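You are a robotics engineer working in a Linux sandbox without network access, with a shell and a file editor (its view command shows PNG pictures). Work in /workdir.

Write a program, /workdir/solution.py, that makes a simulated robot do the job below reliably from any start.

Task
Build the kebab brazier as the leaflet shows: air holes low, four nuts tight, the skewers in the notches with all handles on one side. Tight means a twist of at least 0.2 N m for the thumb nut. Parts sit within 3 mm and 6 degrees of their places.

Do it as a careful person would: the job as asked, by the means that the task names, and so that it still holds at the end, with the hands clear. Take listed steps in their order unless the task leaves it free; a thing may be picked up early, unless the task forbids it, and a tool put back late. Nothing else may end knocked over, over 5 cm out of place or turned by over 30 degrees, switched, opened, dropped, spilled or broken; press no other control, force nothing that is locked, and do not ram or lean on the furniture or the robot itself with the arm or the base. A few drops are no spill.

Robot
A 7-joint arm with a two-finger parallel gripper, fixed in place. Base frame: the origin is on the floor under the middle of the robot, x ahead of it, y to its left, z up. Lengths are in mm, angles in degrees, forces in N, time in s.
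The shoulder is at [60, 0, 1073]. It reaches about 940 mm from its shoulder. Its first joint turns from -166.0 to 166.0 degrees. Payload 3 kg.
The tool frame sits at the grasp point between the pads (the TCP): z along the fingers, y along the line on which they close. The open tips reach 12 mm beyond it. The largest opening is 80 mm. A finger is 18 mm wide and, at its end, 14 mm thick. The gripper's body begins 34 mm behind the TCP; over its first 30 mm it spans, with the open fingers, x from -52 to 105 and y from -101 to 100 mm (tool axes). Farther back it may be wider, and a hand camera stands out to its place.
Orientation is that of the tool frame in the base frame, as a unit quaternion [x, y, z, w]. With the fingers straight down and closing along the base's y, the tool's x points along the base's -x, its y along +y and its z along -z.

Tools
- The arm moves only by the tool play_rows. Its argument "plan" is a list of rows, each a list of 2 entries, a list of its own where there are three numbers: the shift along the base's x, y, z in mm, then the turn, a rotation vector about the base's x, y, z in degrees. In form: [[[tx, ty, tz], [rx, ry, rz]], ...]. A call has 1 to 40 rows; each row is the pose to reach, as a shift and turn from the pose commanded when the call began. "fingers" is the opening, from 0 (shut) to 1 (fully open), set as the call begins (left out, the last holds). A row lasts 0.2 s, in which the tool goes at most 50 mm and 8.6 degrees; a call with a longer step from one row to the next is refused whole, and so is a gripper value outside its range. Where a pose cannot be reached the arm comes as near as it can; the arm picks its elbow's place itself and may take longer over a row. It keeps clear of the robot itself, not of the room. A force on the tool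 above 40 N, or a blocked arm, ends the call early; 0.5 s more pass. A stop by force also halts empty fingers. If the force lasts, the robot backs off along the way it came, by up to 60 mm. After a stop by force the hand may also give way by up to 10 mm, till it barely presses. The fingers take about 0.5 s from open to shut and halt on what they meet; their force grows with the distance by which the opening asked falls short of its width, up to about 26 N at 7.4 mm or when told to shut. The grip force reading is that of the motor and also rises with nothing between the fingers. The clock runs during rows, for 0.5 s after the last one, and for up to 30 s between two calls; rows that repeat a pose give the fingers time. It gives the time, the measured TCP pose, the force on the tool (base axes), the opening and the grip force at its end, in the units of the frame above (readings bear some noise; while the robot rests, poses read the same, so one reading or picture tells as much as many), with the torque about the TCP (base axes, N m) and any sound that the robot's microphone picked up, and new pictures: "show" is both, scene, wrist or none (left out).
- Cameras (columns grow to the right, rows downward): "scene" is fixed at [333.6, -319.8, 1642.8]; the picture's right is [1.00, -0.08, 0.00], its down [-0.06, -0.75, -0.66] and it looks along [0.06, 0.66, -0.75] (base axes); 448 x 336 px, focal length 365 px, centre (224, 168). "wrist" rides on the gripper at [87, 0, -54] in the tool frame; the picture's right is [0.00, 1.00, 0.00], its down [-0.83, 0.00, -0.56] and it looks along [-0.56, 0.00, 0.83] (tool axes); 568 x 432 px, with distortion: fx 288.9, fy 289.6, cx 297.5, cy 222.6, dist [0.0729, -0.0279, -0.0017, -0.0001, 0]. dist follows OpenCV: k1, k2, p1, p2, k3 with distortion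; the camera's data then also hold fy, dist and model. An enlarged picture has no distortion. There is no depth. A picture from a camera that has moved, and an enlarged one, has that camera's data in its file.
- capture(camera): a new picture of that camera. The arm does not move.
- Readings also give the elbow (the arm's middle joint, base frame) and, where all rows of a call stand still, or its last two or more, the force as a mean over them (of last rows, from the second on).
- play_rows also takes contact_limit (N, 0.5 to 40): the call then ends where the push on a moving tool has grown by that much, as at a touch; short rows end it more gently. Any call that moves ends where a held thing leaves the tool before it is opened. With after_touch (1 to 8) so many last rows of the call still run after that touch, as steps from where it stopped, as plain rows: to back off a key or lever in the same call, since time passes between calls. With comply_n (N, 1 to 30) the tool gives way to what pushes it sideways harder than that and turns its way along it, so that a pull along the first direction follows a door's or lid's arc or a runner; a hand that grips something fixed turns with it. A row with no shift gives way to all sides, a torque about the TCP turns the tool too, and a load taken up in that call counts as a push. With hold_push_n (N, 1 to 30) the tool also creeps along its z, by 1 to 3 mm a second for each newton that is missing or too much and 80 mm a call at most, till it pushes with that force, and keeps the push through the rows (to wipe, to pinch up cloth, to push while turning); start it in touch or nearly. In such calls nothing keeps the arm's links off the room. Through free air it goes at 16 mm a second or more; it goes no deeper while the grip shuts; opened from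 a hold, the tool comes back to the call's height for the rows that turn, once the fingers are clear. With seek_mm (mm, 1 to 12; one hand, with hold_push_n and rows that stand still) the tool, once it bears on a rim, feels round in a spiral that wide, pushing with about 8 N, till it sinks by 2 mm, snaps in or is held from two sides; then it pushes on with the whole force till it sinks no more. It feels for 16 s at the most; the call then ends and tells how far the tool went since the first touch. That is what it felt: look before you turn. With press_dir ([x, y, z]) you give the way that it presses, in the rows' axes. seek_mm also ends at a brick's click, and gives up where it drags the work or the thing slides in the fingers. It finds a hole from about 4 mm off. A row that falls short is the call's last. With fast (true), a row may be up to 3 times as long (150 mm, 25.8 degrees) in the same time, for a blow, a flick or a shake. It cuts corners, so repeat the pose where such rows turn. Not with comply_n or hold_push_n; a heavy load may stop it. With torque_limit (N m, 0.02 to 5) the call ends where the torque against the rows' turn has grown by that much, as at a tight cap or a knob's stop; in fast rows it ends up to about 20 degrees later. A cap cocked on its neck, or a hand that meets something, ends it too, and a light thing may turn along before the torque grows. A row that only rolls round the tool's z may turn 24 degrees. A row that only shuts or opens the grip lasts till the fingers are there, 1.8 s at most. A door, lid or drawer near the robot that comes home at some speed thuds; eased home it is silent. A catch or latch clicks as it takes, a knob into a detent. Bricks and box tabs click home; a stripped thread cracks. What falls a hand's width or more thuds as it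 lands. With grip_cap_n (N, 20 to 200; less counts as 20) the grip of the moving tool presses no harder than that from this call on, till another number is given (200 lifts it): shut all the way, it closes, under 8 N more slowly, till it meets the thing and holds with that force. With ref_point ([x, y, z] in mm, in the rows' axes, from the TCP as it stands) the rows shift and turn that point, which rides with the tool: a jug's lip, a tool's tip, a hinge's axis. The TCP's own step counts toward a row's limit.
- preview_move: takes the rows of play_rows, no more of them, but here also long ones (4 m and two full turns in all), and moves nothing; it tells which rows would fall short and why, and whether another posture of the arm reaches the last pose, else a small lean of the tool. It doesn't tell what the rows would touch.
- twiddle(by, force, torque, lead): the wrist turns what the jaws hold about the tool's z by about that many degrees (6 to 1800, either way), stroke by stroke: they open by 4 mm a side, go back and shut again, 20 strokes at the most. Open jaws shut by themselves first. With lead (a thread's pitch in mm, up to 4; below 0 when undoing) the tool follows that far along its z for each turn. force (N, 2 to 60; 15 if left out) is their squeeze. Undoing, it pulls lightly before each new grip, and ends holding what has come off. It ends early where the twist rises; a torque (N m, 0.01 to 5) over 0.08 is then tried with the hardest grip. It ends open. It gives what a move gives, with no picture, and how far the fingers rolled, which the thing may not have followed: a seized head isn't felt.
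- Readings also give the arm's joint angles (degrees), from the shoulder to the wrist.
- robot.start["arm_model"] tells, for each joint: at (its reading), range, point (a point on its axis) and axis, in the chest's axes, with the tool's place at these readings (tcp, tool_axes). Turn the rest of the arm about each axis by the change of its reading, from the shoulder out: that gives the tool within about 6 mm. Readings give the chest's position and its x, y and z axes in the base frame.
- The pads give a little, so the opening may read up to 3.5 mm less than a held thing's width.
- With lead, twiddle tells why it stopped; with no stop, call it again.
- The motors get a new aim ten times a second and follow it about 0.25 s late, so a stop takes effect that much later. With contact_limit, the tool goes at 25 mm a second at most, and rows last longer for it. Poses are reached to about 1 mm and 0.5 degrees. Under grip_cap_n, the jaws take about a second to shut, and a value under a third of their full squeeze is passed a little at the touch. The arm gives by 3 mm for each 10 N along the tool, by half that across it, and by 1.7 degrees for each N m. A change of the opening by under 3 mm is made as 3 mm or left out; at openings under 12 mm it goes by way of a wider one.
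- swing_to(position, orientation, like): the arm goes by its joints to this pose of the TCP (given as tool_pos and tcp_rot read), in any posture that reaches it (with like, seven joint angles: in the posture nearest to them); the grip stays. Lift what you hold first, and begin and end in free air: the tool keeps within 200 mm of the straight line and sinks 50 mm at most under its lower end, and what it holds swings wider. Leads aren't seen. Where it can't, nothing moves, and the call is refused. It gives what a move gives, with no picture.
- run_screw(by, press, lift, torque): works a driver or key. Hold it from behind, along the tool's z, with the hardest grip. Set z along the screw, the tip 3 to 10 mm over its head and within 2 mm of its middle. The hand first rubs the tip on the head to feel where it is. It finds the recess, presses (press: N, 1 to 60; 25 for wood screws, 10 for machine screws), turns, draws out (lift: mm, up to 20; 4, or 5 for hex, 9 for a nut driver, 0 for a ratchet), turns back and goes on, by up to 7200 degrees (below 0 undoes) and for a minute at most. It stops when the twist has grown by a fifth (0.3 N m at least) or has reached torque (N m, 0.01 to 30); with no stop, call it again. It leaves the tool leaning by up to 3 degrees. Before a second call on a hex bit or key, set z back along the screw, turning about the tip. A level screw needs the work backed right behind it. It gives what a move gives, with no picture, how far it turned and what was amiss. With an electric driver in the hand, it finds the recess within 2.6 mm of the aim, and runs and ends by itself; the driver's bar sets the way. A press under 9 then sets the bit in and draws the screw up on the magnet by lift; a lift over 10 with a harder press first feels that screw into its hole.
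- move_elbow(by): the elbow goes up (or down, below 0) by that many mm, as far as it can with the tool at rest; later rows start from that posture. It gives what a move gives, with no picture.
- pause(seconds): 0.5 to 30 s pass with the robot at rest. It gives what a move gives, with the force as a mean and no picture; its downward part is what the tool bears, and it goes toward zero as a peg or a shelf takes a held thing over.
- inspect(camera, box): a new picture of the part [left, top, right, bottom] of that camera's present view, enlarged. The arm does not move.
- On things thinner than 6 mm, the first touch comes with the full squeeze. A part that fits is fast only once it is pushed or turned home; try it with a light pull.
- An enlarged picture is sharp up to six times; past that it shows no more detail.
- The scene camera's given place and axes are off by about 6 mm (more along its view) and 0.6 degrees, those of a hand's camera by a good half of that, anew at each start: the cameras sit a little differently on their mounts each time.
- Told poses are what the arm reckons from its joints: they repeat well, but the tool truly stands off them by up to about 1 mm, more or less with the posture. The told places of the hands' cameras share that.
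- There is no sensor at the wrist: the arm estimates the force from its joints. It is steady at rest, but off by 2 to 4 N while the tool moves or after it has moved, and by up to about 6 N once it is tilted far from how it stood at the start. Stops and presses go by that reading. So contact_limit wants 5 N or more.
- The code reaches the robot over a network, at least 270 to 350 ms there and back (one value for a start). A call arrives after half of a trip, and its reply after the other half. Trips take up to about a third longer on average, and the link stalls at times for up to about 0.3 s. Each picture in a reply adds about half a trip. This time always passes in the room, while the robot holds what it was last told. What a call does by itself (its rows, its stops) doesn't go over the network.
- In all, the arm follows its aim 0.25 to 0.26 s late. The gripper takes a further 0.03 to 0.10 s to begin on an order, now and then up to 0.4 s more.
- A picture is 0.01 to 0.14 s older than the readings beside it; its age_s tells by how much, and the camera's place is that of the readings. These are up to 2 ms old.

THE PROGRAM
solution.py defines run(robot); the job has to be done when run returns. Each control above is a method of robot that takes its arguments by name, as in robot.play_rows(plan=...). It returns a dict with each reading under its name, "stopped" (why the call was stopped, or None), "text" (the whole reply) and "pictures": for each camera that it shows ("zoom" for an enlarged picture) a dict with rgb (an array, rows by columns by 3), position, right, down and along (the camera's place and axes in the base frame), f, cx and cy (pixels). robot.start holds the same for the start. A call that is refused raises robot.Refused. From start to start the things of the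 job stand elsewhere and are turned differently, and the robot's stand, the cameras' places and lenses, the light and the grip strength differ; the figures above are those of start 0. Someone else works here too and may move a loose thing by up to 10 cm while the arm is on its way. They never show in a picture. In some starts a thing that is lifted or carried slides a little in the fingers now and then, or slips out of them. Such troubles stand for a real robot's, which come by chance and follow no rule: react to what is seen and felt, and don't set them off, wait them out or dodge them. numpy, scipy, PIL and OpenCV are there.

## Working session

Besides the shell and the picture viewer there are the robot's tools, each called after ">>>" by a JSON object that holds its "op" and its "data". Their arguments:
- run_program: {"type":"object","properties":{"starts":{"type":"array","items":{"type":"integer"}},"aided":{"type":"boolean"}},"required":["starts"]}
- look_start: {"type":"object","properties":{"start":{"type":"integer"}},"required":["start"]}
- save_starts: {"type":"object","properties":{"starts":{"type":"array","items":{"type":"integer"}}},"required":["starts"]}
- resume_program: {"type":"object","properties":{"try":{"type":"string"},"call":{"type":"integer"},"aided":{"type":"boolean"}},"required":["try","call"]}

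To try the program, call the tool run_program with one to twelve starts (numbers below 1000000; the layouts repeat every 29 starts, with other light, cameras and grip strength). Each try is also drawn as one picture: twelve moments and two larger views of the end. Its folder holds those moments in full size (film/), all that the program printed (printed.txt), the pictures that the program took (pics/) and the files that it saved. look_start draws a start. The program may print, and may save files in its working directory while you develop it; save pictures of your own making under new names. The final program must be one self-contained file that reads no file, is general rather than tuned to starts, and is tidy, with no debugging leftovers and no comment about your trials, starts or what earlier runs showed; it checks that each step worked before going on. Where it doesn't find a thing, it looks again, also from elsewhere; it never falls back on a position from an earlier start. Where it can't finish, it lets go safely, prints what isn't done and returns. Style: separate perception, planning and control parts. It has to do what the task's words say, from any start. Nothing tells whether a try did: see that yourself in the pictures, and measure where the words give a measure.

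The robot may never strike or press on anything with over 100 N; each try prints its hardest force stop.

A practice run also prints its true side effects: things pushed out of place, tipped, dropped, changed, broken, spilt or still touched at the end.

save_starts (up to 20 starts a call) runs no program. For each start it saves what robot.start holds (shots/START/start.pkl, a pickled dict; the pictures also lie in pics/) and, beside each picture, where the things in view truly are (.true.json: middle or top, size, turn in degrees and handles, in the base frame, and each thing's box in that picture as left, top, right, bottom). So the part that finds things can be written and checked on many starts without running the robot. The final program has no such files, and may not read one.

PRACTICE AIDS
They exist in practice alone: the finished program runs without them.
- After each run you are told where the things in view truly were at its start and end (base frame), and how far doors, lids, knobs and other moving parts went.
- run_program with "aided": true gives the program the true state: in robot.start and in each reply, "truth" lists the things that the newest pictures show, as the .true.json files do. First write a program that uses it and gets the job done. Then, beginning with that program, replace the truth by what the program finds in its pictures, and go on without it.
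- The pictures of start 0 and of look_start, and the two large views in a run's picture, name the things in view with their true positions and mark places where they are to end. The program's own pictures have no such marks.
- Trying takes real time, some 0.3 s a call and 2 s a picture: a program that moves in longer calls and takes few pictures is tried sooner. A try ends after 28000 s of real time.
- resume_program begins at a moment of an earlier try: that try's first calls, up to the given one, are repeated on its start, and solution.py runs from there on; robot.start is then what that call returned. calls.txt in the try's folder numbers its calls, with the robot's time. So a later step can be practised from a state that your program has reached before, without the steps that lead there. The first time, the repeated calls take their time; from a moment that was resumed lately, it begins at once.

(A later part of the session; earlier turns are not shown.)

```bash
cd /workdir && cat src/20_parts.py src/30_camera.py
```

```text
# ----------------------------------------------------------------------------
# The things of the job. Each has its origin under its middle and x along its length.
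# ----------------------------------------------------------------------------

Feature = namedtuple("Feature", "shape colour")
Patch = namedtuple("Patch", "solid colour")
CORNERS = [(1, 1), (-1, 1), (-1, -1), (1, -1)]
ROD_X, ROD_Y, ROD_TOP = 115.0, 55.0, 100.0
FLOOR = 18.0
WALL = 62.0
NOTCH_PITCH = 38.0
SLOT_PITCH = 42.0


class Kind:
    """What one kind of thing looks like and takes up."""

    def __init__(self, name, solid, features, patches, folds=2, stances=(np.eye(4),)):
        self.name = name
        self.solid = solid
        self.features = features
        self.patches = patches
        self.folds = folds
        self.stances = list(stances)
        corners = np.vstack(solid.corners())
        self.middle = (corners.min(0) + corners.max(0)) / 2
        self.size = np.ptp(corners, axis=0)
        self.skin = solid.skin(8.0 if self.size.max() > 300 else 4.0)

    def twins(self, frame):
        """The poses in which the thing looks the same."""
        return [frame @ turn(z=360 * index / self.folds) for index in range(self.folds)]


class Thing:
    def __init__(self, kind, frame):
        self.kind = kind
        self.pose = frame
        self.seat = None

    @property
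    def centre(self):
        return transform(self.pose, self.kind.middle)

    @property
    def solid(self):
        return self.kind.solid.at(self.pose)

    @property
    def skin(self):
        return transform(self.pose, self.kind.skin)


def base_kind():
    tray = Solid.of((both(130.6), both(71), (13, 22.8)))
    rods = Solid.of(*[((ROD_X * x - 3, ROD_X * x + 3), (ROD_Y * y - 3, ROD_Y * y + 3), (FLOOR, ROD_TOP))
                      for x, y in CORNERS])
    return Kind("base", tray + rods, [Feature(tray.corners(), BLACK)], [Patch(tray, BLACK)])


def post_kind():
    block = np.vstack([box((2.5, 11), (2.5, 11), (0, 53)), box((3.8, 9.7), (3.8, 9.7), [WALL])])
    shape = [block * (x, y, 1) for x, y in CORNERS] + [lathe((6, 0), (6, 61))]
    solid = Solid.of((both(11), both(11), (0, WALL)))
    return Kind("post", solid, [Feature(shape, RED)], [Patch(solid, RED)], folds=4)


def plate_kind(name, length):
    solid = Solid.of((both(length / 2), both(1.5), (0, 60)))
    edge = box(both(length / 2), both(1.5), (59.9, 60))
    return Kind(name, solid, [Feature([edge], STEEL), Feature(solid.corners(), MIRROR)], [Patch(solid, STEEL)])


def grate_kind():
    bars = Solid.of((both(100), both(42), (0, 12)))
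    handle = Solid.of((both(34), both(4), (12, 51)))
    return Kind("grate", bars + handle, [Feature(bars.corners(), BLACK)], [Patch(bars, BLACK)])


def rail_kind():
    bar = Solid.of((both(127), both(11), (0, 6)))
    ends = np.r_[-102.5, NOTCH_PITCH * np.arange(-2, 3), 102.5]
    teeth = [np.vstack([box((left + 3.5, right - 3.5), both(3), (6, 13)), box((left + 7.5, right - 7.5), both(3), [18])])
             for left, right in zip(ends, ends[1:])]
    return Kind("rail", bar + Solid.of((both(99), both(3), (6, 18))), [Feature(bar.corners() + teeth, BLACK)],
                [Patch(bar, BLACK)])


def nut_kind():
    shape = [lathe((13.3, 14.5), (13.3, 24), (11.2, 26)), lathe((7, 0), (7, 15)), lathe((9, 0), (9, 5))]
    head = Solid.of((both(13.5), both(8), (14.5, 26)), (both(8), both(13.5), (14.5, 26)))
    return Kind("nut", head + Solid.of((both(8), both(8), (0, 14.5))), [Feature(shape, BRASS)],
                [Patch(head, BRASS)], folds=24)


def skewer_kind():
    """Unlike the others, a skewer has its origin on its axis. The point is at +x."""
    handle = Solid.of(((-120.5, -57), both(8), both(8)))
    blade = Solid.of(((-57, 120), both(2.5), both(2.5)))
    grip = transform(turn(y=90), lathe((6, -120.5), (8, -117), (8, -60), (6.5, -57)))
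    steel = np.vstack([box((-57, 108), both(2.5), both(2.5)), [(120, 0, 0)]])
    stances = [shift(-90, 0, height) @ turn(y=dip) @ shift(90) for height, dip in ((24.5, 0), (7.5, 1.5), (13, -12))]
    return Kind("skewer", handle + blade, [Feature([grip], BROWN), Feature([steel], MIRROR)],
                [Patch(handle, BROWN)], 1, stances)


def rack_kind():
    bars = Solid.of(*[(both(114), (SLOT_PITCH * slot + side * 2.1, SLOT_PITCH * slot + side * 12)[::side], (0, 22))
                      for slot in (-1, 0, 1) for side in (-1, 1)])
    whole = Solid.of((both(114), both(54), (0, 22)))
    middle_plate = Solid.of((both(108), both(1.5), (64, 65)))
    return Kind("rack", bars + Solid.of((both(114), both(54), (0, 5))), [Feature(whole.corners(), WOOD)],
                [Patch(whole, WOOD), Patch(middle_plate, GLEAM)])


def rest_kind():
    bars = Solid.of(*[(both(104), (55 * side - 7, 55 * side + 7), (0, 22)) for side in (-1, 1)],
                    *[((86 * side - 7, 86 * side + 7), both(48), (0, 10)) for side in (-1, 1)])
    return Kind("skewer rest", bars, [Feature(bars.corners(), WOOD)], [Patch(bars, WOOD)])


def leaflet_kind():
    lean = turn(x=60)
    sheet = Solid.of((both(214), (0, 305), (-4, 0))).at(lean)
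    figures = Solid.of(((65, 140), (33, 75), (0, 0)), ((-147, -57), (25, 80), (0, 0))).at(lean)
    face = transform(lean, box(both(214), (0, 305), [0]))
    return Kind("leaflet", sheet, [Feature([face], MIRROR)], [Patch(figures, INK)], folds=1)


BASE, POST, GRATE, RAIL, NUT, SKEWER = base_kind(), post_kind(), grate_kind(), rail_kind(), nut_kind(), skewer_kind()
LONG_PLATE, SHORT_PLATE = plate_kind("long plate", 216), plate_kind("short plate", 96)
RACK, REST, LEAFLET = rack_kind(), rest_kind(), leaflet_kind()
RACK_LOAD = [(LONG_PLATE, shift(0, 0, 5)), (LONG_PLATE, shift(0, SLOT_PITCH, 5)),
             (SHORT_PLATE, shift(-64, -SLOT_PITCH, 5)), (SHORT_PLATE, shift(64, -SLOT_PITCH, 5))]


def pad_solid(opening):
    return Solid.of(*[(both(9), (side * opening / 2, side * (opening / 2 + 9.1))[::side], (-4.7, 10.05))
                      for side in (-1, 1)])


def finger_solid(opening):
    half = opening / 2
    return Solid.of(*[extent for side in (-1, 1) for extent in (
        (both(9), (side * half, side * (half + 14))[::side], (-5, 12)),
        (both(9), (side * (half + 5), side * (half + 21))[::side], (-15, -5)),
        (both(10), (side * (half + 5), side * (half + 26))[::side], (-34, -15)))])


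HAND_BODY = Solid.of((both(24), both(101), (-50, -34)), (both(32), both(101), (-105, -50)),
                     ((-52, -30), both(16), (-72, -35)), ((72, 110), both(16), (-80, -46)),
                     ((30, 80), both(10), (-95, -60)), (both(55), both(55), (-260, -105)))
# ----------------------------------------------------------------------------
# Perception: pictures, and the fit of a known shape to its outline in them
# ----------------------------------------------------------------------------

class View:
    """A straightened, balanced picture with its camera's pose and what of the hand is in the way."""

    def __init__(self, picture, correction=np.eye(4), balance=np.ones(3), hand=NOTHING):
        self.focal = np.array([picture["f"], picture.get("fy", picture["f"])], float)
        self.centre = np.array([picture["cx"], picture["cy"]], float) - 0.5
        self.size = np.array(picture["rgb"].shape[1::-1])
        self.matrix = np.r_[np.c_[np.diag(self.focal), self.centre], [UP]]
        columns, rows = cv2.initUndistortRectifyMap(self.matrix, np.array(picture.get("dist", np.zeros(5)), float),
                                                    None, self.matrix, tuple(self.size), cv2.CV_32FC1)
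        straight = cv2.remap(picture["rgb"], columns, rows, cv2.INTER_CUBIC, borderMode=cv2.BORDER_REPLICATE)
        self.rgb = straight.astype(np.float32) * np.float32(balance)
        self.valid = (columns > 1) & (columns < self.size[0] - 2) & (rows > 1) & (rows < self.size[1] - 2)
        left, _, right = np.linalg.svd(np.array([picture["right"], picture["down"], picture["along"]], float).T)
        self.told = pose(picture["position"], left @ right)
        self.pose = self.told @ correction
        self.hand = hand
        self.cues = {}

    @property
    def position(self):
        return self.pose[:3, 3]

    def cue(self, measure):
        if measure not in self.cues:
            self.cues[measure] = measure(cv2.GaussianBlur(self.rgb, (0, 0), 0.7)).astype(np.float32)
        return self.cues[measure]

    def pixels(self, local):
        return local[..., :2] / np.maximum(local[..., 2:], 1e-3) * self.focal + self.centre

    def project(self, points):
        return self.pixels(transform(inverse(self.pose), points))

    def rays(self, pixels):
        """Directions in the camera's frame, 1 deep."""
        return np.c_[(np.reshape(pixels, (-1, 2)) - self.centre) / self.focal, np.ones(np.size(pixels) // 2)]

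    def at_height(self, pixels, height):
        rays = self.rays(pixels) @ self.pose[:3, :3].T
        return self.position + rays * ((height - self.position[2]) / np.minimum(rays[:, 2], -1e-3))[:, None]

    def pixel_size(self, point):
        return float(np.linalg.norm(point - self.position) / self.focal[0])

    def mask(self, solid):
        """The pixels that a solid covers."""
        image = np.zeros(self.rgb.shape[:2], np.uint8)
        for corners in map(rim, solid.at(inverse(self.pose)).corners()):
            if corners is not None:
                cv2.fillConvexPoly(image, np.round(np.clip(self.pixels(corners), -3e4, 3e4)).astype(np.int32), 1)
        return image

    def clear(self):
        """1 where the picture shows the room, 0 where it shows the hand or nothing."""
        if "clear" not in self.cues:
            blocked = cv2.dilate(self.mask(self.hand), np.ones((5, 5), np.uint8)) > 0
            self.cues["clear"] = (self.valid & ~blocked).astype(np.float32)
        return self.cues["clear"]


def sample(image, pixels):
    """Interpolated values at pixels; 0 outside of the picture."""
    pixels = np.atleast_2d(np.float32(np.clip(pixels, -100, 1e4)))
    if not pixels.size:
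        return np.zeros(pixels.shape[:-1] + image.shape[2:])
    values = cv2.remap(image, pixels.reshape(len(pixels), -1, 2), None, cv2.INTER_LINEAR)
    return values.reshape(pixels.shape[:-1] + image.shape[2:])


def rim(piece, near=8.0):
    """The corners, in order, of the outline of a convex piece that is given in a camera's frame."""
    ahead, behind = piece[piece[:, 2] >= near], piece[piece[:, 2] < near]
    if len(ahead) and len(behind):
        share = (ahead[:, None, 2:] - near) / (ahead[:, None, 2:] - behind[None, :, 2:])
        ahead = np.vstack([ahead, (ahead[:, None] * (1 - share) + behind[None] * share).reshape(-1, 3)])
    if len(ahead) < 3:
        return None
    order = cv2.convexHull((1000 * ahead[:, :2] / ahead[:, 2:]).astype(np.float32), returnPoints=False)[:, 0]
    return ahead[order] if len(order) > 2 else None


def outline(view, shape, frame, others=NOTHING, spacing=4.0):
    """Points of a shape's visible outline (in its own frame), their pixels and outward normals."""
    to_camera = inverse(view.pose) @ frame
    rims = [corners for corners in map(rim, placed(to_camera, shape)) if corners is not None]
    flats = [view.pixels(corners) for corners in rims]
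    sides = [np.roll(flat, -1, 0) - flat for flat in flats]
    outwards = [unit(np.c_[side[:, 1], -side[:, 0]]) for side in sides]
    points, normals, owners = [np.zeros((0, 3))], [np.zeros((0, 2))], [np.zeros(0)]
    for index, (corners, side) in enumerate(zip(rims, sides)):
        run = np.r_[0, np.cumsum(np.linalg.norm(side, axis=1))]
        marks = np.arange(min(spacing, run[-1]) / 2, run[-1], spacing)
        first = np.clip(np.searchsorted(run, marks) - 1, 0, None)
        start, end = corners[first], np.roll(corners, -1, 0)[first]
        share = ((marks - run[first]) / np.diff(run)[first])[:, None]
        share = share / end[:, 2:] / (share / end[:, 2:] + (1 - share) / start[:, 2:])
        points.append(start + (end - start) * share)
        normals.append(outwards[index][first])
        owners.append(np.full(len(marks), index))
    points, normals, owners = map(np.concatenate, (points, normals, owners))
    pixels = view.pixels(points)
    keep = sample(view.clear(), pixels[:, None] + normals[:, None] * [[-3], [3]]).min(1, initial=1) > 0.99
    for index, (flat, outward) in enumerate(zip(flats, outwards)):
        keep &= (owners == index) | np.any((pixels + 2.5 * normals) @ outward.T > np.sum(flat * outward, 1), axis=1)
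    keep[keep] = ~others.hides(view.position, transform(view.pose, points[keep]), 1.0)
    return transform(inverse(to_camera), points[keep]), pixels[keep], normals[keep]


def find_edges(view, colour, pixels, normals, reach):
    """How far along each normal the colour ends, in pixels; NaN where no edge shows."""
    if not len(pixels):
        return np.zeros(0)
    steps = np.arange(-np.ceil(reach) - 4, np.ceil(reach) + 4.1, 0.5)
    lines = pixels[:, None] + normals[:, None] * steps[None, :, None]
    if colour is MIRROR:
        slopes = gaussian_filter1d(sample(view.cue(logarithm), lines), 2.0, axis=1, order=1)
        drop = 7.0 * np.linalg.norm(slopes + 1.5 * (slopes - slopes.mean(2, keepdims=True)), axis=2)
    else:
        drop = -6.5 * gaussian_filter1d(sample(view.cue(colour.contrast), lines), 2.0, axis=1, order=1)
    usable = minimum_filter1d(sample(view.clear(), lines), 9, axis=1) > 0.99
    peaks = usable & (np.abs(steps) <= reach) & (drop >= np.roll(drop, 1, 1)) & (drop >= np.roll(drop, -1, 1))
    merit = np.where(peaks, drop, 0) * (1 - 0.4 * np.abs(steps) / reach)
    best = np.clip(merit.argmax(1), 8, len(steps) - 9)
    rows = np.arange(len(best))[:, None]
    found = merit.max(1) > 0.12

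    # Colour ratios are not linear in the blur, so the edge itself is placed by plain intensity.
    window = sample(view.rgb, lines)[rows, best[:, None] + np.arange(-8, 9)]
    contrast = unit(window[:, 2:5].mean(1) - window[:, 12:15].mean(1))
    slope = -gaussian_filter1d(np.einsum("nsc,nc->ns", window, contrast), 1.4, axis=1, order=1)
    peak = slope[:, 5:12].argmax(1) + 5
    before, at, after = slope[rows, peak[:, None] + np.arange(-1, 2)].T
    fraction = np.clip(0.5 * (before - after) / np.minimum(before - 2 * at + after, -1e-6), -1, 1)
    return np.where(found, steps[best] + 0.5 * (peak - 8 + fraction), np.nan)


Edges = namedtuple("Edges", "points pixels normals")
Fit = namedtuple("Fit", "pose support count")


def match_outline(view, features, frame, reach, others=NOTHING):
    """The edges near the expected outlines, and the number of outline points that were tried."""
    matches, tried = [], 0
    for feature in features:
        points, pixels, normals = outline(view, feature.shape, frame, others)
        offsets = find_edges(view, feature.colour, pixels, normals, reach)
        good = np.isfinite(offsets)
        matches.append((points[good], (pixels + normals * offsets[:, None])[good], normals[good]))
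        tried += len(points)
    return Edges(*map(np.vstack, zip(*matches))), tried


def edge_errors(view, to_camera, edges):
    return np.sum((view.pixels(transform(to_camera, edges.points)) - edges.pixels) * edges.normals, axis=1)


def robust_solve(errors, start, spread, scale, rounds=4):
    """Gauss-Newton with outliers weighted down and a prior of that spread about zero."""
    values = np.array(start, float)
    prior = 1.0 / np.asarray(spread, float) ** 2
    error = errors(values)
    jacobian = np.stack([(errors(values + 0.01 * axis) - error) / 0.01 for axis in np.eye(len(values))], 1)
    for _ in range(rounds):
        weighted = jacobian.T / (1 + (error / scale) ** 2) ** 2 / max(scale, 1.0) ** 2
        values -= np.linalg.solve(weighted @ jacobian + np.diag(prior), weighted @ error + prior * values)
        error = errors(values)
    return values


def fit_pose(views, features, guess, spread, search, pivot=np.eye(4), others=NOTHING):
    """Refine a thing's pose from its outlines.

    spread is the expected error of the guess along and about the axes of pivot (a frame on the
    thing), 0 where it is exact. search is how far off, in mm, the outline may lie at first.
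    """
    spread = np.asarray(spread, float)
    free = spread > 0

    def moved(values):
        step = np.zeros(6)
        step[free] = values
        return guess @ pivot @ nudge(step) @ inverse(pivot)

    def errors(values):
        frame = moved(values)
        return np.concatenate([edge_errors(view, camera @ frame, edges)
                               for view, camera, (edges, _) in zip(views, cameras, matches)])

    cameras = [inverse(view.pose) for view in views]
    grains = [view.pixel_size(transform(guess, pivot[:3, 3])) for view in views]
    finest = min(grains, default=1.0)
    values = np.zeros(free.sum())
    for reach in np.geomspace(max(search / finest, 3.0), 2.5, 2 + int(np.log2(1 + search / finest))):
        matches = [match_outline(view, features, moved(values), max(reach * finest / grain, 2.5), others)
                   for view, grain in zip(views, grains)]
        if sum(len(edges.points) for edges, _ in matches) < 6:
            return Fit(guess, 0.0, 0)
        values = robust_solve(errors, values, spread[free], max(0.55 * reach, 0.8))
    count = int(np.sum(np.abs(errors(values)) < max(1.2, 0.25 / finest)))
    return Fit(moved(values), count / sum(tried for _, tried in matches), count)
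```

```bash
cd /workdir && cat src/35_search.py src/40_calibration.py src/45_scene.py
```

```text
# ----------------------------------------------------------------------------
# Perception: finding things by the colours that several pictures agree on
# ----------------------------------------------------------------------------

def spread_out(points, count):
    """Some of the points, as far from each other as may be."""
    chosen = [int(np.linalg.norm(points - points.mean(0), axis=1).argmin())]
    gaps = np.full(len(points), np.inf)
    while len(chosen) < min(count, len(points)):
        gaps = np.minimum(gaps, np.linalg.norm(points - points[chosen[-1]], axis=1))
        chosen.append(int(gaps.argmax()))
    return points[chosen]


def probe_points(patch, margin=7.0, count=30):
    """Points within a coloured solid and points just beside it, as seen from above."""
    within = patch.grown(-3).skin(4.0)
    skin = patch.skin(3.0)
    around = (skin[:, None] + margin * np.array([heading(way) for way in range(0, 360, 45)])).reshape(-1, 3)
    beside = around[cKDTree(skin[:, :2]).query(around[:, :2])[0] > margin - 1]
    return spread_out(within, count), spread_out(beside, count)


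class ColourSpace:
    """How much each point over the table looks like a colour, as a mean over the pictures that show it."""

    STOREY = 4.0

    def __init__(self, views, centre, reach, height=104.0, cell=2.5):
        self.views = views
        self.origin = np.array(centre, float) - (reach, reach, 0)
        self.step = np.array([cell, cell, self.STOREY])
        self.shape = np.array([2 * reach / cell + 1, 2 * reach / cell + 1, height / self.STOREY + 1]).astype(int)
        self.volumes = {}
        self.coverage = self.gather([view.clear() for view in views], 20.0)

    def gather(self, images, gain, divisor=None):
        volume = np.zeros(self.shape[::-1], np.uint8)
        for storey in range(self.shape[2]):
            plane = np.c_[np.diag(self.step)[:, :2], self.origin + UP * storey * self.STOREY]
            total = np.zeros(self.shape[1::-1], np.float32)
            for view, image in zip(self.views, images):
                mapping = view.matrix @ inverse(view.pose)[:3] @ np.vstack([plane, UP])
                total += cv2.warpPerspective(image, mapping, tuple(self.shape[:2]),
                                             flags=cv2.INTER_LINEAR | cv2.WARP_INVERSE_MAP)
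            volume[storey] = np.clip(total * gain / (1 if divisor is None else np.maximum(divisor[storey], 10)), 0, 255)
        return volume

    def volume(self, colour):
        if colour not in self.volumes:
            images = [view.cue(colour.likeness) * view.clear() for view in self.views]
            self.volumes[colour] = self.gather(images, 255 * 20.0, self.coverage)
        return self.volumes[colour]

    def cells(self, points):
        cells = np.clip(np.rint((points - self.origin) / self.step).astype(int), 0, self.shape - 1)
        return (cells[..., 2] * self.shape[1] + cells[..., 1]) * self.shape[0] + cells[..., 0]

    def search(self, patches, stance, folds, least=0.25):
        """Poses of a stance that put the patches on their colours, with their scores, the best first."""
        solids = [patch.solid.at(stance) for patch in patches]
        probes = [probe_points(solid, 3 * self.step[0]) for solid in solids]
        anchor = probes[0][0][0]
        storey = int(np.clip(round(anchor[2] / self.STOREY), 0, self.shape[2] - 1))
        rows, columns = np.nonzero(self.volume(patches[0].colour)[storey] > 100)
        chosen = (rows + columns) % 2 == 0 if len(rows) > 3000 else slice(None)
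        seeds = np.c_[columns, rows, 0 * rows][chosen] * self.step + self.origin
        to_anchor = shift(-anchor[0], -anchor[1])
        radius = np.linalg.norm((probes[0][1] - anchor)[:, :2], axis=1).max()
        yaws = np.arange(0, 360 / folds, np.degrees(1.6 * self.step[0] / radius))
        middle = self.origin + self.step * (self.shape // 2) * (1, 1, 0)
        starts = self.cells(seeds)[:, None] - self.cells(middle)
        scores = np.zeros((len(yaws), len(seeds)))
        for (index, yaw), (patch, sides) in product(enumerate(yaws), zip(patches, probes)):
            for sign, points in zip((1, -1), sides):
                cells = starts + self.cells(transform(level_pose(*middle, yaw) @ to_anchor, points))
                scores[index] += sign * self.volume(patch.colour).take(cells, mode="clip").mean(1)
        best, turns, found = scores.max(0) / 255 / len(patches), yaws[scores.argmax(0)], []
        while len(best) and best.max() > least and len(found) < 25:
            index = best.argmax()
            frame = level_pose(*seeds[index], turns[index]) @ to_anchor
            found.append((float(best[index]), frame @ stance))
            best[solids[0].at(frame).grown(6).contains(seeds + UP * anchor[2])] = 0
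            best[index] = 0
        return found
# ----------------------------------------------------------------------------
# Perception: where the hand's camera truly sits
# ----------------------------------------------------------------------------

Shot = namedtuple("Shot", "picture tool opening")


def table_balance(pictures, centre):
    """Gains that make the table round a point neutral and about 1 bright."""
    around = box(spaced(-250, 250, 8), spaced(-200, 200, 8), [0]) @ turn(z=bearing(centre) + 90)[:3, :3].T + centre
    colours = np.vstack([sample(view.rgb, view.project(around)) for view in map(View, pictures)])
    colours = colours[colours.min(1) > 0]
    brightness = colours.mean(1)
    return 1.1 / np.median(colours[brightness >= np.median(brightness)], axis=0)


def pad_view(shots, balance):
    """The pads on a light ground, merged from many pictures, with the camera shifted so that they fit."""
    picture, tool, opening = shots[0]
    merged = np.percentile([shot.picture["rgb"] for shot in shots], 85, axis=0).astype(np.float32)
    view = View(dict(picture, rgb=merged), balance=balance)
    brightness = view.rgb.mean(2)
    expected = [view.mask(Solid(frame, half).at(tool))
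                for frame, half in zip(pad_solid(opening).frames, pad_solid(opening).halves)]
    seen = []
    for mask in expected:
        window = cv2.dilate(mask, np.ones((91, 91), np.uint8)) > 0
        dark = window & (brightness < np.percentile(brightness[window], (8, 40)).mean())
        _, labels, sizes, _ = cv2.connectedComponentsWithStats(dark.astype(np.uint8))
        if len(sizes) < 2:
            raise Setback("the pads do not show")
        seen.append(labels == 1 + sizes[1:, cv2.CC_STAT_AREA].argmax())

    def midpoint(masks):
        rays = view.rays([np.argwhere(mask).mean(0)[::-1] for mask in masks])
        return rays.mean(0) * (opening + 9) / abs(rays[1, 0] - rays[0, 0])

    view.pose = view.told @ pose(midpoint(expected) - midpoint(seen))
    view.hand = Solid.of((both(10), both(opening / 2 + 2), (-5, 13))).at(tool)
    return view


def calibrate(views, pads, shot, base):
    """The correction of the camera's told pose and the base's pose, from the outlines of base and pads."""
    first = inverse(pads.told) @ pads.pose
    half = shot.opening / 2
    outer = [np.vstack([box([9], (half, half + 9.09), (-4.68, 10.04)), box([-9], (half, half + 8.1), [-4.68])])]
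    pad_features = [Feature([piece * (1, side, 1) for piece in outer for side in (-1, 1)], BLACK)]
    spread = np.r_[[3, 3, 3, 0.5, 0.5, 0.5], [10, 10, 10, 5], [0.5, 0.5, 0.5, 0.06, 0.06, 0.06] * len(views)]

    def unpack(values):
        correction = first @ nudge(values[:6])
        cameras = [view.told @ nudge(own) @ correction for view, own in zip(views, values[10:].reshape(-1, 6))]
        frame = base @ level_pose(*values[6:10])
        return correction, cameras + [pads.told @ correction], [frame] * len(views) + [shot.tool]

    def errors(values):
        return np.concatenate([edge_errors(view, inverse(camera) @ frame, edges)
                               for view, edges, camera, frame in zip(everything, matches, *unpack(values)[1:])])

    everything = views + [pads]
    values = np.zeros(len(spread))
    for reach in (10, 6, 3, 2.5):
        matches = []
        for view, camera, frame in zip(everything, *unpack(values)[1:]):
            view.pose = camera
            matches.append(match_outline(view, pad_features if view is pads else BASE.features, frame, reach)[0])
        values = robust_solve(errors, values, spread, max(0.55 * reach, 0.8))
    correction, cameras, frames = unpack(values)
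    for view, camera in zip(everything, cameras):
        view.pose = camera
    if np.median(np.abs(errors(values))) > 0.6:
        raise Setback("the pictures of the base do not agree")
    return correction, frames[0]
# ----------------------------------------------------------------------------
# Perception: what stands where on the table
# ----------------------------------------------------------------------------

STOCK = {BASE: 1, GRATE: 1, RAIL: 2, RACK: 1, REST: 1, POST: 4, NUT: 4, LEAFLET: 1, SKEWER: 5}
TABLE_HEIGHTS = (640.0, 860.0)


def nearest_views(views, point, count=5):
    showing = [view for view in views if sample(view.clear(), view.project(point)).item() > 0.5]
    return sorted(showing, key=lambda view: np.linalg.norm(view.position - point))[:count]


def likeness(views, colour, points):
    """How much some points look like a colour, as a mean over the pictures that show them."""
    shown, alike = np.sum([(sample(view.clear(), view.project(points)).sum(),
                            sample(view.cue(colour.likeness) * view.clear(), view.project(points)).sum())
                           for view in views], axis=0)
    return alike / max(shown, 1e-6)


def work_centre(picture):
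    """Roughly where the job lies, from the red and brass things in the scene camera's picture."""
    rgb = picture["rgb"].reshape(-1, 3).astype(float)
    view = View(picture, balance=1 / np.median(rgb, axis=0))
    pixels = np.argwhere((view.cue(RED.likeness) > 0.5) | (view.cue(BRASS.likeness) > 0.5))[:, ::-1]
    points = view.at_height(pixels, np.mean(TABLE_HEIGHTS) + 20)
    points = points[np.abs(np.linalg.norm(points[:, :2], axis=1) - 650) < 350]
    if len(points) < 10:
        return None
    crowd = cKDTree(points).query_ball_point(points, 300)
    return np.median(points[max(crowd, key=len)], axis=0)


def find_base(views, centre):
    """The base's pose, which also tells the table's height."""
    found = []
    for height in spaced(*TABLE_HEIGHTS, 20):
        space = ColourSpace(views, (*centre[:2], height), 550, 24, cell=5.0)
        found += space.search(BASE.patches, np.eye(4), BASE.folds, least=0.5)[:1]
    for _, guess in sorted(found, key=lambda entry: -entry[0])[:3]:
        fit = fit_pose(nearest_views(views, guess[:3, 3]), BASE.features, guess, (15, 15, 20, 0, 0, 5), 20)
        if fit.support > 0.3:
            return fit.pose
    return None


class Scene:
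    """The things that have been found."""

    def __init__(self, base):
        self.table = base[2, 3]
        self.base = Thing(BASE, base)
        self.things = [self.base]

    def of_kind(self, *kinds):
        return [thing for thing in self.things if thing.kind in kinds]

    def solid(self, *without):
        return Solid.union([thing.solid for thing in self.things if thing not in without])

    def missing(self):
        return [kind for kind, count in STOCK.items() if len(self.of_kind(kind)) < count]

    def take_stock(self, views):
        """Find the things that are still missing."""
        space = ColourSpace(views, self.base.pose[:3, 3], 750)
        for kind in self.missing():
            for thing in self.discover(kind, space, STOCK[kind] - len(self.of_kind(kind))):
                if kind is RACK:
                    self.things += [Thing(plate, thing.pose @ place) for plate, place in RACK_LOAD]

    def discover(self, kind, space, count):
        guesses = [guess for stance in kind.stances for guess in space.search(kind.patches, stance, kind.folds)]
        found = []
        for _, guess in sorted(guesses, key=lambda entry: -entry[0]):
            if len(found) < count and not self.is_taken(kind, guess):
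                fit = self.examine(kind, guess, space.views)
                if DEBUG: print(kind.name, round(_, 2), fit.pose[:3, 3], round(fit.support, 2), fit.count)
                if fit.support > 0.4 and not self.is_taken(kind, fit.pose):
                    found.append(Thing(kind, fit.pose))
                    self.things.append(found[-1])
        return found

    def is_taken(self, kind, frame):
        """Whether a known thing stands where this one is thought to show its colour."""
        patch = kind.patches[0]
        points = transform(frame, patch.solid.skin(10.0))
        alike = [thing for thing in self.things if thing.kind.patches[0].colour is patch.colour]
        taken = self.solid().grown(1) + Solid.union(thing.solid.grown((2, 2, 30)) for thing in alike)
        return taken.contains(points).mean() > 0.3

    def examine(self, kind, guess, views):
        """The best fit of a thing near a rough guess."""
        middle = pose(kind.patches[0].solid.frames[:, :3, 3].mean(0))
        views = nearest_views(views, transform(guess, middle[:3, 3]))
        others = self.solid()

        def fit(features, start, spread, search):
            return fit_pose(views, features, start, spread, search, middle, others)

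        if kind is SKEWER:
            guess = fit(kind.features[:1], guess, (8, 5, 8, 0, 8, 8), 7).pose
            fits = [fit(kind.features, guess @ middle @ turn(z=way) @ turn(y=dip) @ inverse(middle), (3, 2, 3, 0, 6, 3), 6)
                    for way in (0, 180) for dip in (-5, 0, 5)]
        elif kind is RACK:
            edges, faces = ([piece for plate, place in RACK_LOAD for piece in placed(place, plate.features[index].shape)]
                            for index in (0, 1))
            features = [Feature(edges, STEEL), Feature(faces + kind.features[0].shape, WOOD)]
            rough = max((fit(features, guess @ shift(along), (10, 3, 0, 0, 0, 2), 6) for along in (-16, -8, 0, 8, 16)),
                        key=lambda each: each.count).pose
            gap = box((-8, 0, 8), [-SLOT_PITCH], [65])
            guess = min(kind.twins(rough), key=lambda twin: likeness(views, GLEAM, transform(twin, gap)))
            fits = [fit(features, guess, (3, 3, 0, 0, 0, 1), 3)]
        elif kind is NUT:
            fits = [fit(kind.features, guess @ shift(3 * x, 3 * y), (5, 5, 0, 0, 0, 0), 4) for x, y in CORNERS]
        elif kind is POST:
            fits = [fit(kind.features, guess @ turn(z=yaw), (5, 5, 0, 0, 0, 20), 5) for yaw in (0, 30, 60)]
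        else:
            search = 15 if kind is LEAFLET else 7
            fits = [fit(kind.features, guess, (search, search, 0, 0, 0, 4), search)]
        return max(fits, key=lambda each: each.count)
```

```bash
cd /workdir && cat src/50_kinematics.py src/70_arm.py src/75_survey.py dev/off.py dev/build.py dev/tail_s.py tmp/d5.py
```

```text
# ----------------------------------------------------------------------------
# Planning: the arm's kinematics
# ----------------------------------------------------------------------------

class Kinematics:
    """Forward and inverse kinematics, with the elbow kept up."""

    STRETCH_MARGIN = 4.0
    JOINT_MARGIN = np.array([10.0, 8.0, 10.0, 6.0, 10.0, 8.0, 14.0])

    def __init__(self, start):
        model = start["arm_model"]
        chest = pose(start["chest position"], np.array(start["chest axes"], float).T)
        self.rest = np.array(model["at"], float)
        self.limits = np.array(model["range"], float)
        self.points = transform(chest, model["point"])
        self.axes = unit(np.array(model["axis"], float) @ chest[:3, :3].T)
        self.tool = chest @ pose(model["tcp"], Rotation.from_matrix(np.array(model["tool_axes"]).T).as_matrix())
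        self.shoulder = self.points[1]
        self.span = np.linalg.norm(self.points[3] - self.points[1]) + np.linalg.norm(self.points[5] - self.points[3])
        wrist = transform(inverse(self.tool), self.points[5])
        self.wrist_back, self.wrist_aside = -wrist[2], np.hypot(wrist[0], wrist[1])

    def chain(self, joints):
        """The tool's pose and each joint's point and axis."""
        frame, points, axes = np.eye(4), [], []
        for point, axis, change in zip(self.points, self.axes, joints - self.rest):
            points.append(frame[:3, :3] @ point + frame[:3, 3])
            axes.append(frame[:3, :3] @ axis)
            link = turn(*(axis * change))
            link[:3, 3] = point - link[:3, :3] @ point
            frame = frame @ link
        return frame @ self.tool, np.array(points), np.array(axes)

    def forward(self, joints):
        return self.chain(joints)[0]

    def slack(self, tool):
        """How many mm of the arm's length are to spare at a pose."""
        shoulder = transform(inverse(tool), self.shoulder)
        aside = np.hypot(shoulder[0], shoulder[1]) - self.wrist_aside
        return self.span - self.STRETCH_MARGIN - np.hypot(aside, shoulder[2] + self.wrist_back)

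    def azimuth(self, point):
        return bearing(point - self.shoulder)

    def radius(self, point):
        return float(np.linalg.norm((point - self.shoulder)[:2]))

    def solve(self, tool):
        """Joint angles for a pose, or None if it is out of reach or too near a joint's end."""
        if self.slack(tool) < 0:
            return None
        azimuth = self.azimuth(transform(tool, (0, 0, -self.wrist_back)))
        middle = self.limits[6].mean()
        roll = middle + wrap(azimuth - bearing(np.cross(UP, tool[:3, 1])) + 180 - middle)
        joints = np.array([azimuth, 25.0, 0.0, 105.0, 0.0, 55.0, roll])
        for _ in range(40):
            frame, points, axes = self.chain(joints)
            error = np.r_[tool[:3, 3] - frame[:3, 3], 5 * rotation_between(frame, tool), -joints[2]]
            if np.linalg.norm(error[:6]) < 0.3:
                inside = np.minimum(joints - self.limits[:, 0], self.limits[:, 1] - joints)
                return joints if np.all(inside > self.JOINT_MARGIN) else None
            jacobian = np.vstack([np.radians(np.cross(axes, frame[:3, 3] - points)).T, 5 * axes.T, np.eye(7)[2]])
            step = np.linalg.solve(jacobian.T @ jacobian + 0.002 * np.eye(7), jacobian.T @ error)
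            joints = joints + step * min(1.0, 25 / np.abs(step).max())
        return None
# ----------------------------------------------------------------------------
# Control: the arm and the gripper
# ----------------------------------------------------------------------------

class Arm:
    """Moves to absolute poses and keeps the latest readings."""

    FULL_OPENING = 80.0
    ROW_TIME = 0.2

    def __init__(self, robot):
        self.robot = robot
        self.kinematics = Kinematics(robot.start)
        self.read(robot.start)
        self.aim = self.pose.copy()

    def read(self, reply):
        self.pose = pose(reply["tool_pos"], Rotation.from_quat(reply["tcp_rot"]).as_matrix())
        self.joints = np.array(reply["joint angles"], float)
        self.opening = reply["opening"]
        self.force = np.array(reply.get("mean force", reply["wrist_force"]), float)
        self.stopped = reply.get("stopped")
        self.text = reply["text"]

    def swing(self, tool):
        joints = self.kinematics.solve(tool)
        self.read(self.robot.swing_to(position=tool[:3, 3].tolist(),
                                      orientation=Rotation.from_matrix(tool[:3, :3]).as_quat().tolist(),
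                                      like=joints.tolist()))
        self.aim = tool.copy()
        self.rest()

    def rest(self, seconds=0.5):
        self.read(self.robot.pause(seconds=seconds))

    def play(self, poses, **options):
        plan = [[(row[:3, 3] - self.aim[:3, 3]).tolist(), rotation_between(self.aim, row).tolist()] for row in poses]
        self.read(self.robot.play_rows(plan=plan, **options))
        self.aim = self.pose.copy() if self.stopped else poses[-1].copy()

    def slide(self, tool, speed=120.0, **options):
        """Go straight to a pose, easing in and out."""
        rows = max(distance(self.aim, tool) / (speed * self.ROW_TIME), angle(self.aim, tool) / 5.0, 1.0)
        rows = min(int(np.ceil(rows)), 38)
        shares = 0.5 - 0.5 * np.cos(np.pi * np.arange(1, rows + 1) / rows)
        self.play([blend(self.aim, tool, share) for share in shares] + [tool], **options)

    def set_opening(self, width, **options):
        self.play([self.aim] * 4, fingers=float(np.clip(width / self.FULL_OPENING, 0, 1)), **options)


class Eye:
    """The camera on the hand."""

    def __init__(self, robot, arm):
        self.robot = robot
        self.arm = arm
        self.mount = transform(inverse(arm.pose), robot.start["pictures"]["wrist"]["position"])
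        self.correction = np.eye(4)
        self.balance = np.ones(3)

    def shoot(self, part=None):
        """A picture, or an enlarged part of it, placed by the tool's own reading."""
        if part is None:
            picture = self.robot.capture(camera="wrist")["pictures"]["wrist"]
        else:
            picture = self.robot.inspect(camera="wrist", box=part)["pictures"]["zoom"]
        return Shot(dict(picture, position=transform(self.arm.pose, self.mount)), self.arm.pose, self.arm.opening)

    def view(self, shot):
        return View(shot.picture, self.correction, self.balance, finger_solid(shot.opening).at(shot.tool))

    def look(self, part=None):
        return self.view(self.shoot(part))
# ----------------------------------------------------------------------------
# Control: the first look over the table
# ----------------------------------------------------------------------------

Station = namedtuple("Station", "aside radius yaw pitch")
FIRST_STATIONS = [[Station(aside, 600, 180, 17) for aside in group]
                  for group in ((20, 0, -20), (-45, 45), (70, -70), (-95, 95))]
MAIN_STATIONS = [Station(-46, 610, 180, 17), Station(-20, 480, 180, 25), Station(20, 480, 180, 25),
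                 Station(44, 600, 180, 17), Station(24, 720, 335, 22), Station(-24, 720, 335, 22)]
SPARE_STATIONS = [Station(-55, 720, 300, 22), Station(-55, 460, 180, 25), Station(0, 440, 180, 28),
                  Station(55, 460, 180, 25), Station(50, 720, 300, 22), Station(0, 720, 335, 22)]


class Surveyor:
    """Looks the table over, calibrates the hand's camera and builds the scene."""

    HEIGHT = 330.0

    def __init__(self, robot, arm, eye):
        self.robot = robot
        self.arm = arm
        self.eye = eye
        self.kinematics = arm.kinematics

    def visit(self, tools):
        shots = []
        for tool in tools:
            if self.kinematics.solve(tool) is not None:
                self.arm.swing(tool)
                shots.append(self.eye.shoot())
        return shots

    def station_poses(self, stations, centre, height):
        middle = self.kinematics.azimuth(centre)
        foot = np.r_[self.kinematics.shoulder[:2], height]
        return [downward(foot + radius * heading(middle + aside), middle + aside + yaw, pitch)
                for aside, radius, yaw, pitch in stations]

    def seek_base(self):
        centre = work_centre(self.robot.start["pictures"]["scene"])
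        if centre is None:
            centre = np.r_[self.arm.pose[:2, 3], np.mean(TABLE_HEIGHTS)]
        shots = []
        for stations in FIRST_STATIONS:
            shots += self.visit(self.station_poses(stations, centre, self.kinematics.shoulder[2]))
            self.eye.balance = table_balance([shot.picture for shot in shots], centre)
            pads = pad_view(shots, self.eye.balance)
            self.eye.correction = inverse(pads.told) @ pads.pose
            base = find_base([self.eye.view(shot) for shot in shots], centre)
            if base is not None:
                return shots, base
        raise Setback("the base is nowhere to be seen")

    def survey(self):
        if self.arm.opening < Arm.FULL_OPENING - 2:
            self.arm.set_opening(Arm.FULL_OPENING)
        shots, base = self.seek_base()
        centre = base[:3, 3]
        azimuth = self.kinematics.azimuth(centre)
        shots += self.visit(self.station_poses(MAIN_STATIONS, centre, centre[2] + self.HEIGHT))
        shots += self.visit([downward(centre + (0, 0, 255) + 20 * heading(azimuth + yaw), azimuth + yaw, 14)
                             for yaw in (345, 270, 180, 95)])
        self.eye.balance = table_balance([shot.picture for shot in shots], centre)
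        views = [self.eye.view(shot) for shot in shots]
        self.eye.correction, base = calibrate(views, pad_view(shots, self.eye.balance), shots[0], base)
        scene = Scene(max(BASE.twins(base), key=lambda twin: twin[:3, 1] @ heading(azimuth)))
        scene.take_stock(views)
        if scene.missing():
            shots = self.visit(self.station_poses(SPARE_STATIONS, centre, centre[2] + self.HEIGHT))
            scene.take_stock(views + [self.eye.view(shot) for shot in shots])
        return scene
import sys,pickle,json,time; sys.path.insert(0,'/workdir/dev')
from core import *
np.set_printoptions(suppress=True,precision=2,linewidth=220)
def load(run):
    d=pickle.load(open(f'/workdir/runs/{run}/log.pkl','rb'))
    if isinstance(d,list): return {l['name']:l for l in d},None
    return {l['name']:l for l in d['L']},d['start']
HE2=pickle.load(open('/workdir/tmp/HE2.pkl','rb'))
def show(v,sc=1,gain=150): return cv2.resize(np.clip(v.rgb[...,::-1]*gain,0,255).astype(np.uint8),None,fx=sc,fy=sc,interpolation=cv2.INTER_CUBIC).copy()
def draw(img,v,features,frame,sc=1,col=(0,255,0),others=NOTHING):
    for f in features:
        _,px,_=outline(v,f.shape,frame,others,3/sc)
        for p in (px+.5)*sc-.5: cv2.circle(img,tuple(int(round(c*16)) for c in p),6,col,-1,cv2.LINE_AA,4)
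    return img
def grid(ims,cols,out='/workdir/tmp/a.png'):
    h=max(i.shape[0] for i in ims);w=max(i.shape[1] for i in ims); M=np.zeros(((len(ims)+cols-1)//cols*h,cols*w,3),np.uint8)
    for k,i in enumerate(ims): M[k//cols*h:k//cols*h+i.shape[0],k%cols*w:k%cols*w+i.shape[1]]=i
    cv2.imwrite(out,M)
NAMES={'post':'corner post','rail':'notched rail','grate':'coal grate','skewer':'short skewer','long plate':'long plate','short plate':'short plate'}
def terr(kind,frame,truth):
    c=transform(frame,kind.middle); T=[t for t in truth if t['name']==NAMES.get(kind.name)]
    if not T: return None
    t=min(T,key=lambda t:np.linalg.norm(c-t['centre']))
    return np.r_[c-t['centre'],wrap(yaw_of(frame)-t['yaw']-(90 if kind is SKEWER else 0),360/max(kind.folds,1))]
def mkshot(l): return Shot(dict(l['pic'],position=transform(l['tool'],(87,0,-54.4))),l['tool'],l['opening'])
def survey(s):
    import os
    D,st=load(f'008_start{s}')
    names=[n for n in D if n[:2]=='sv' and 'z' not in n or n[:3]=='cal']
    shots=[mkshot(D[n]) for n in names]
    c=work_centre(st['pictures']['scene']); c[2]=750
    bal=table_balance([x.picture for x in shots[:5]],c)
    pads=pad_view(shots,bal); first=inverse(pads.told)@pads.pose
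    vs=[View(x.picture,first,bal,finger_solid(x.opening).at(x.tool)) for x in shots]
    b=level_pose(*HE2[s][2][:2],740,HE2[s][2][3])
    corr,B=calibrate(vs,pads,shots[0],b)
    return vs,corr,bal,B,st
def crop(im,v,p,r,sc=1):
    u=((v.project(p)+.5)*sc).astype(int); r=int(r*sc); im=cv2.copyMakeBorder(im,r,r,r,r,0); u=np.clip(u,0,np.array(im.shape[1::-1])-2*r); return im[u[1]:u[1]+2*r,u[0]:u[0]+2*r]
def replay(run):
    d=pickle.load(open(f'/workdir/runs/{run}/survey.pkl','rb')); shots=[Shot(*s) for s in d['shots']]; st=d['start']
    c=work_centre(st['pictures']['scene']); bal=table_balance([x.picture for x in shots[:3]],c)
    pads=pad_view(shots[:3],bal); first=inverse(pads.told)@pads.pose
    V=lambda x,bal:View(x.picture,first,bal,finger_solid(x.opening).at(x.tool))
    b=find_base([V(x,bal) for x in shots[:3]],c); shots=shots[:13]
    bal=table_balance([x.picture for x in shots],b[:3,3]); vs=[V(x,bal) for x in shots]
    corr,B=calibrate(vs,pad_view(shots,bal),shots[0],b)
    return vs,corr,bal,max(BASE.twins(B),key=lambda t:t[:2,1]@B[:2,3]),st
import sys,glob
parts=[open(f).read().strip('\n') for f in sorted(glob.glob('/workdir/src/*.py'))]
core='\n\n\n'.join(parts)+'\n'
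open('/workdir/dev/core.py','w').write(core)
tail=''.join('\n\n'+open(f).read() for f in sys.argv[1:])
open('/workdir/solution.py','w').write(core+tail)
compile(core+tail,'solution.py','exec')
print('built',len((core+tail).splitlines()),'lines')
import pickle
def run(robot):
    arm=Arm(robot); eye=Eye(robot,arm); S=[]; f=eye.shoot
    def shoot(part=None):
        S.append(f(part)); return S[-1]
    eye.shoot=shoot
    try:
        sc=Surveyor(robot,arm,eye).survey(); print('missing',[k.name for k in sc.missing()],len(S))
    finally:
        pickle.dump(dict(shots=[tuple(s) for s in S],start=dict(robot.start)),open('survey.pkl','wb'))
import sys; sys.path.insert(0,'/workdir/dev')
from off import *
import core
core.DEBUG=len(sys.argv)==2
for s in sys.argv[1:]:
    vs,corr,bal,B,st=replay(s if '_' in s else f'018_start{s}'); t0=time.time()
    sc=Scene(B); sc.take_stock(vs); pickle.dump((corr,bal,B,[(t.kind.name,t.pose) for t in sc.things],st),open(f'/workdir/tmp/scene{s.split("start")[-1]}.pkl','wb'))
    E={}
    for t in sc.things:
        e=terr(t.kind,t.pose,st['truth'])
        if e is not None: E.setdefault(t.kind.name[:6],[]).append('%.1f/%.1f'%(np.linalg.norm(e[:3]),e[3]))
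    print(s,'z %.1f'%B[2,3],'corr',(corr[:3,3]-HE2[int(s)][0][:3]) if s.isdigit() and int(s) in HE2 else '',[k.name for k in sc.missing()],'; '.join(k+' '+' '.join(v) for k,v in E.items()))
    if core.DEBUG:
        ims=[]
        for v in [vs[i] for i in(1,3,6,7,8,9)]:
            im=show(v)
            for t in sc.things: draw(im,v,t.kind.features,t.pose,others=sc.solid(t))
            ims.append(im)
        grid(ims,3)
```

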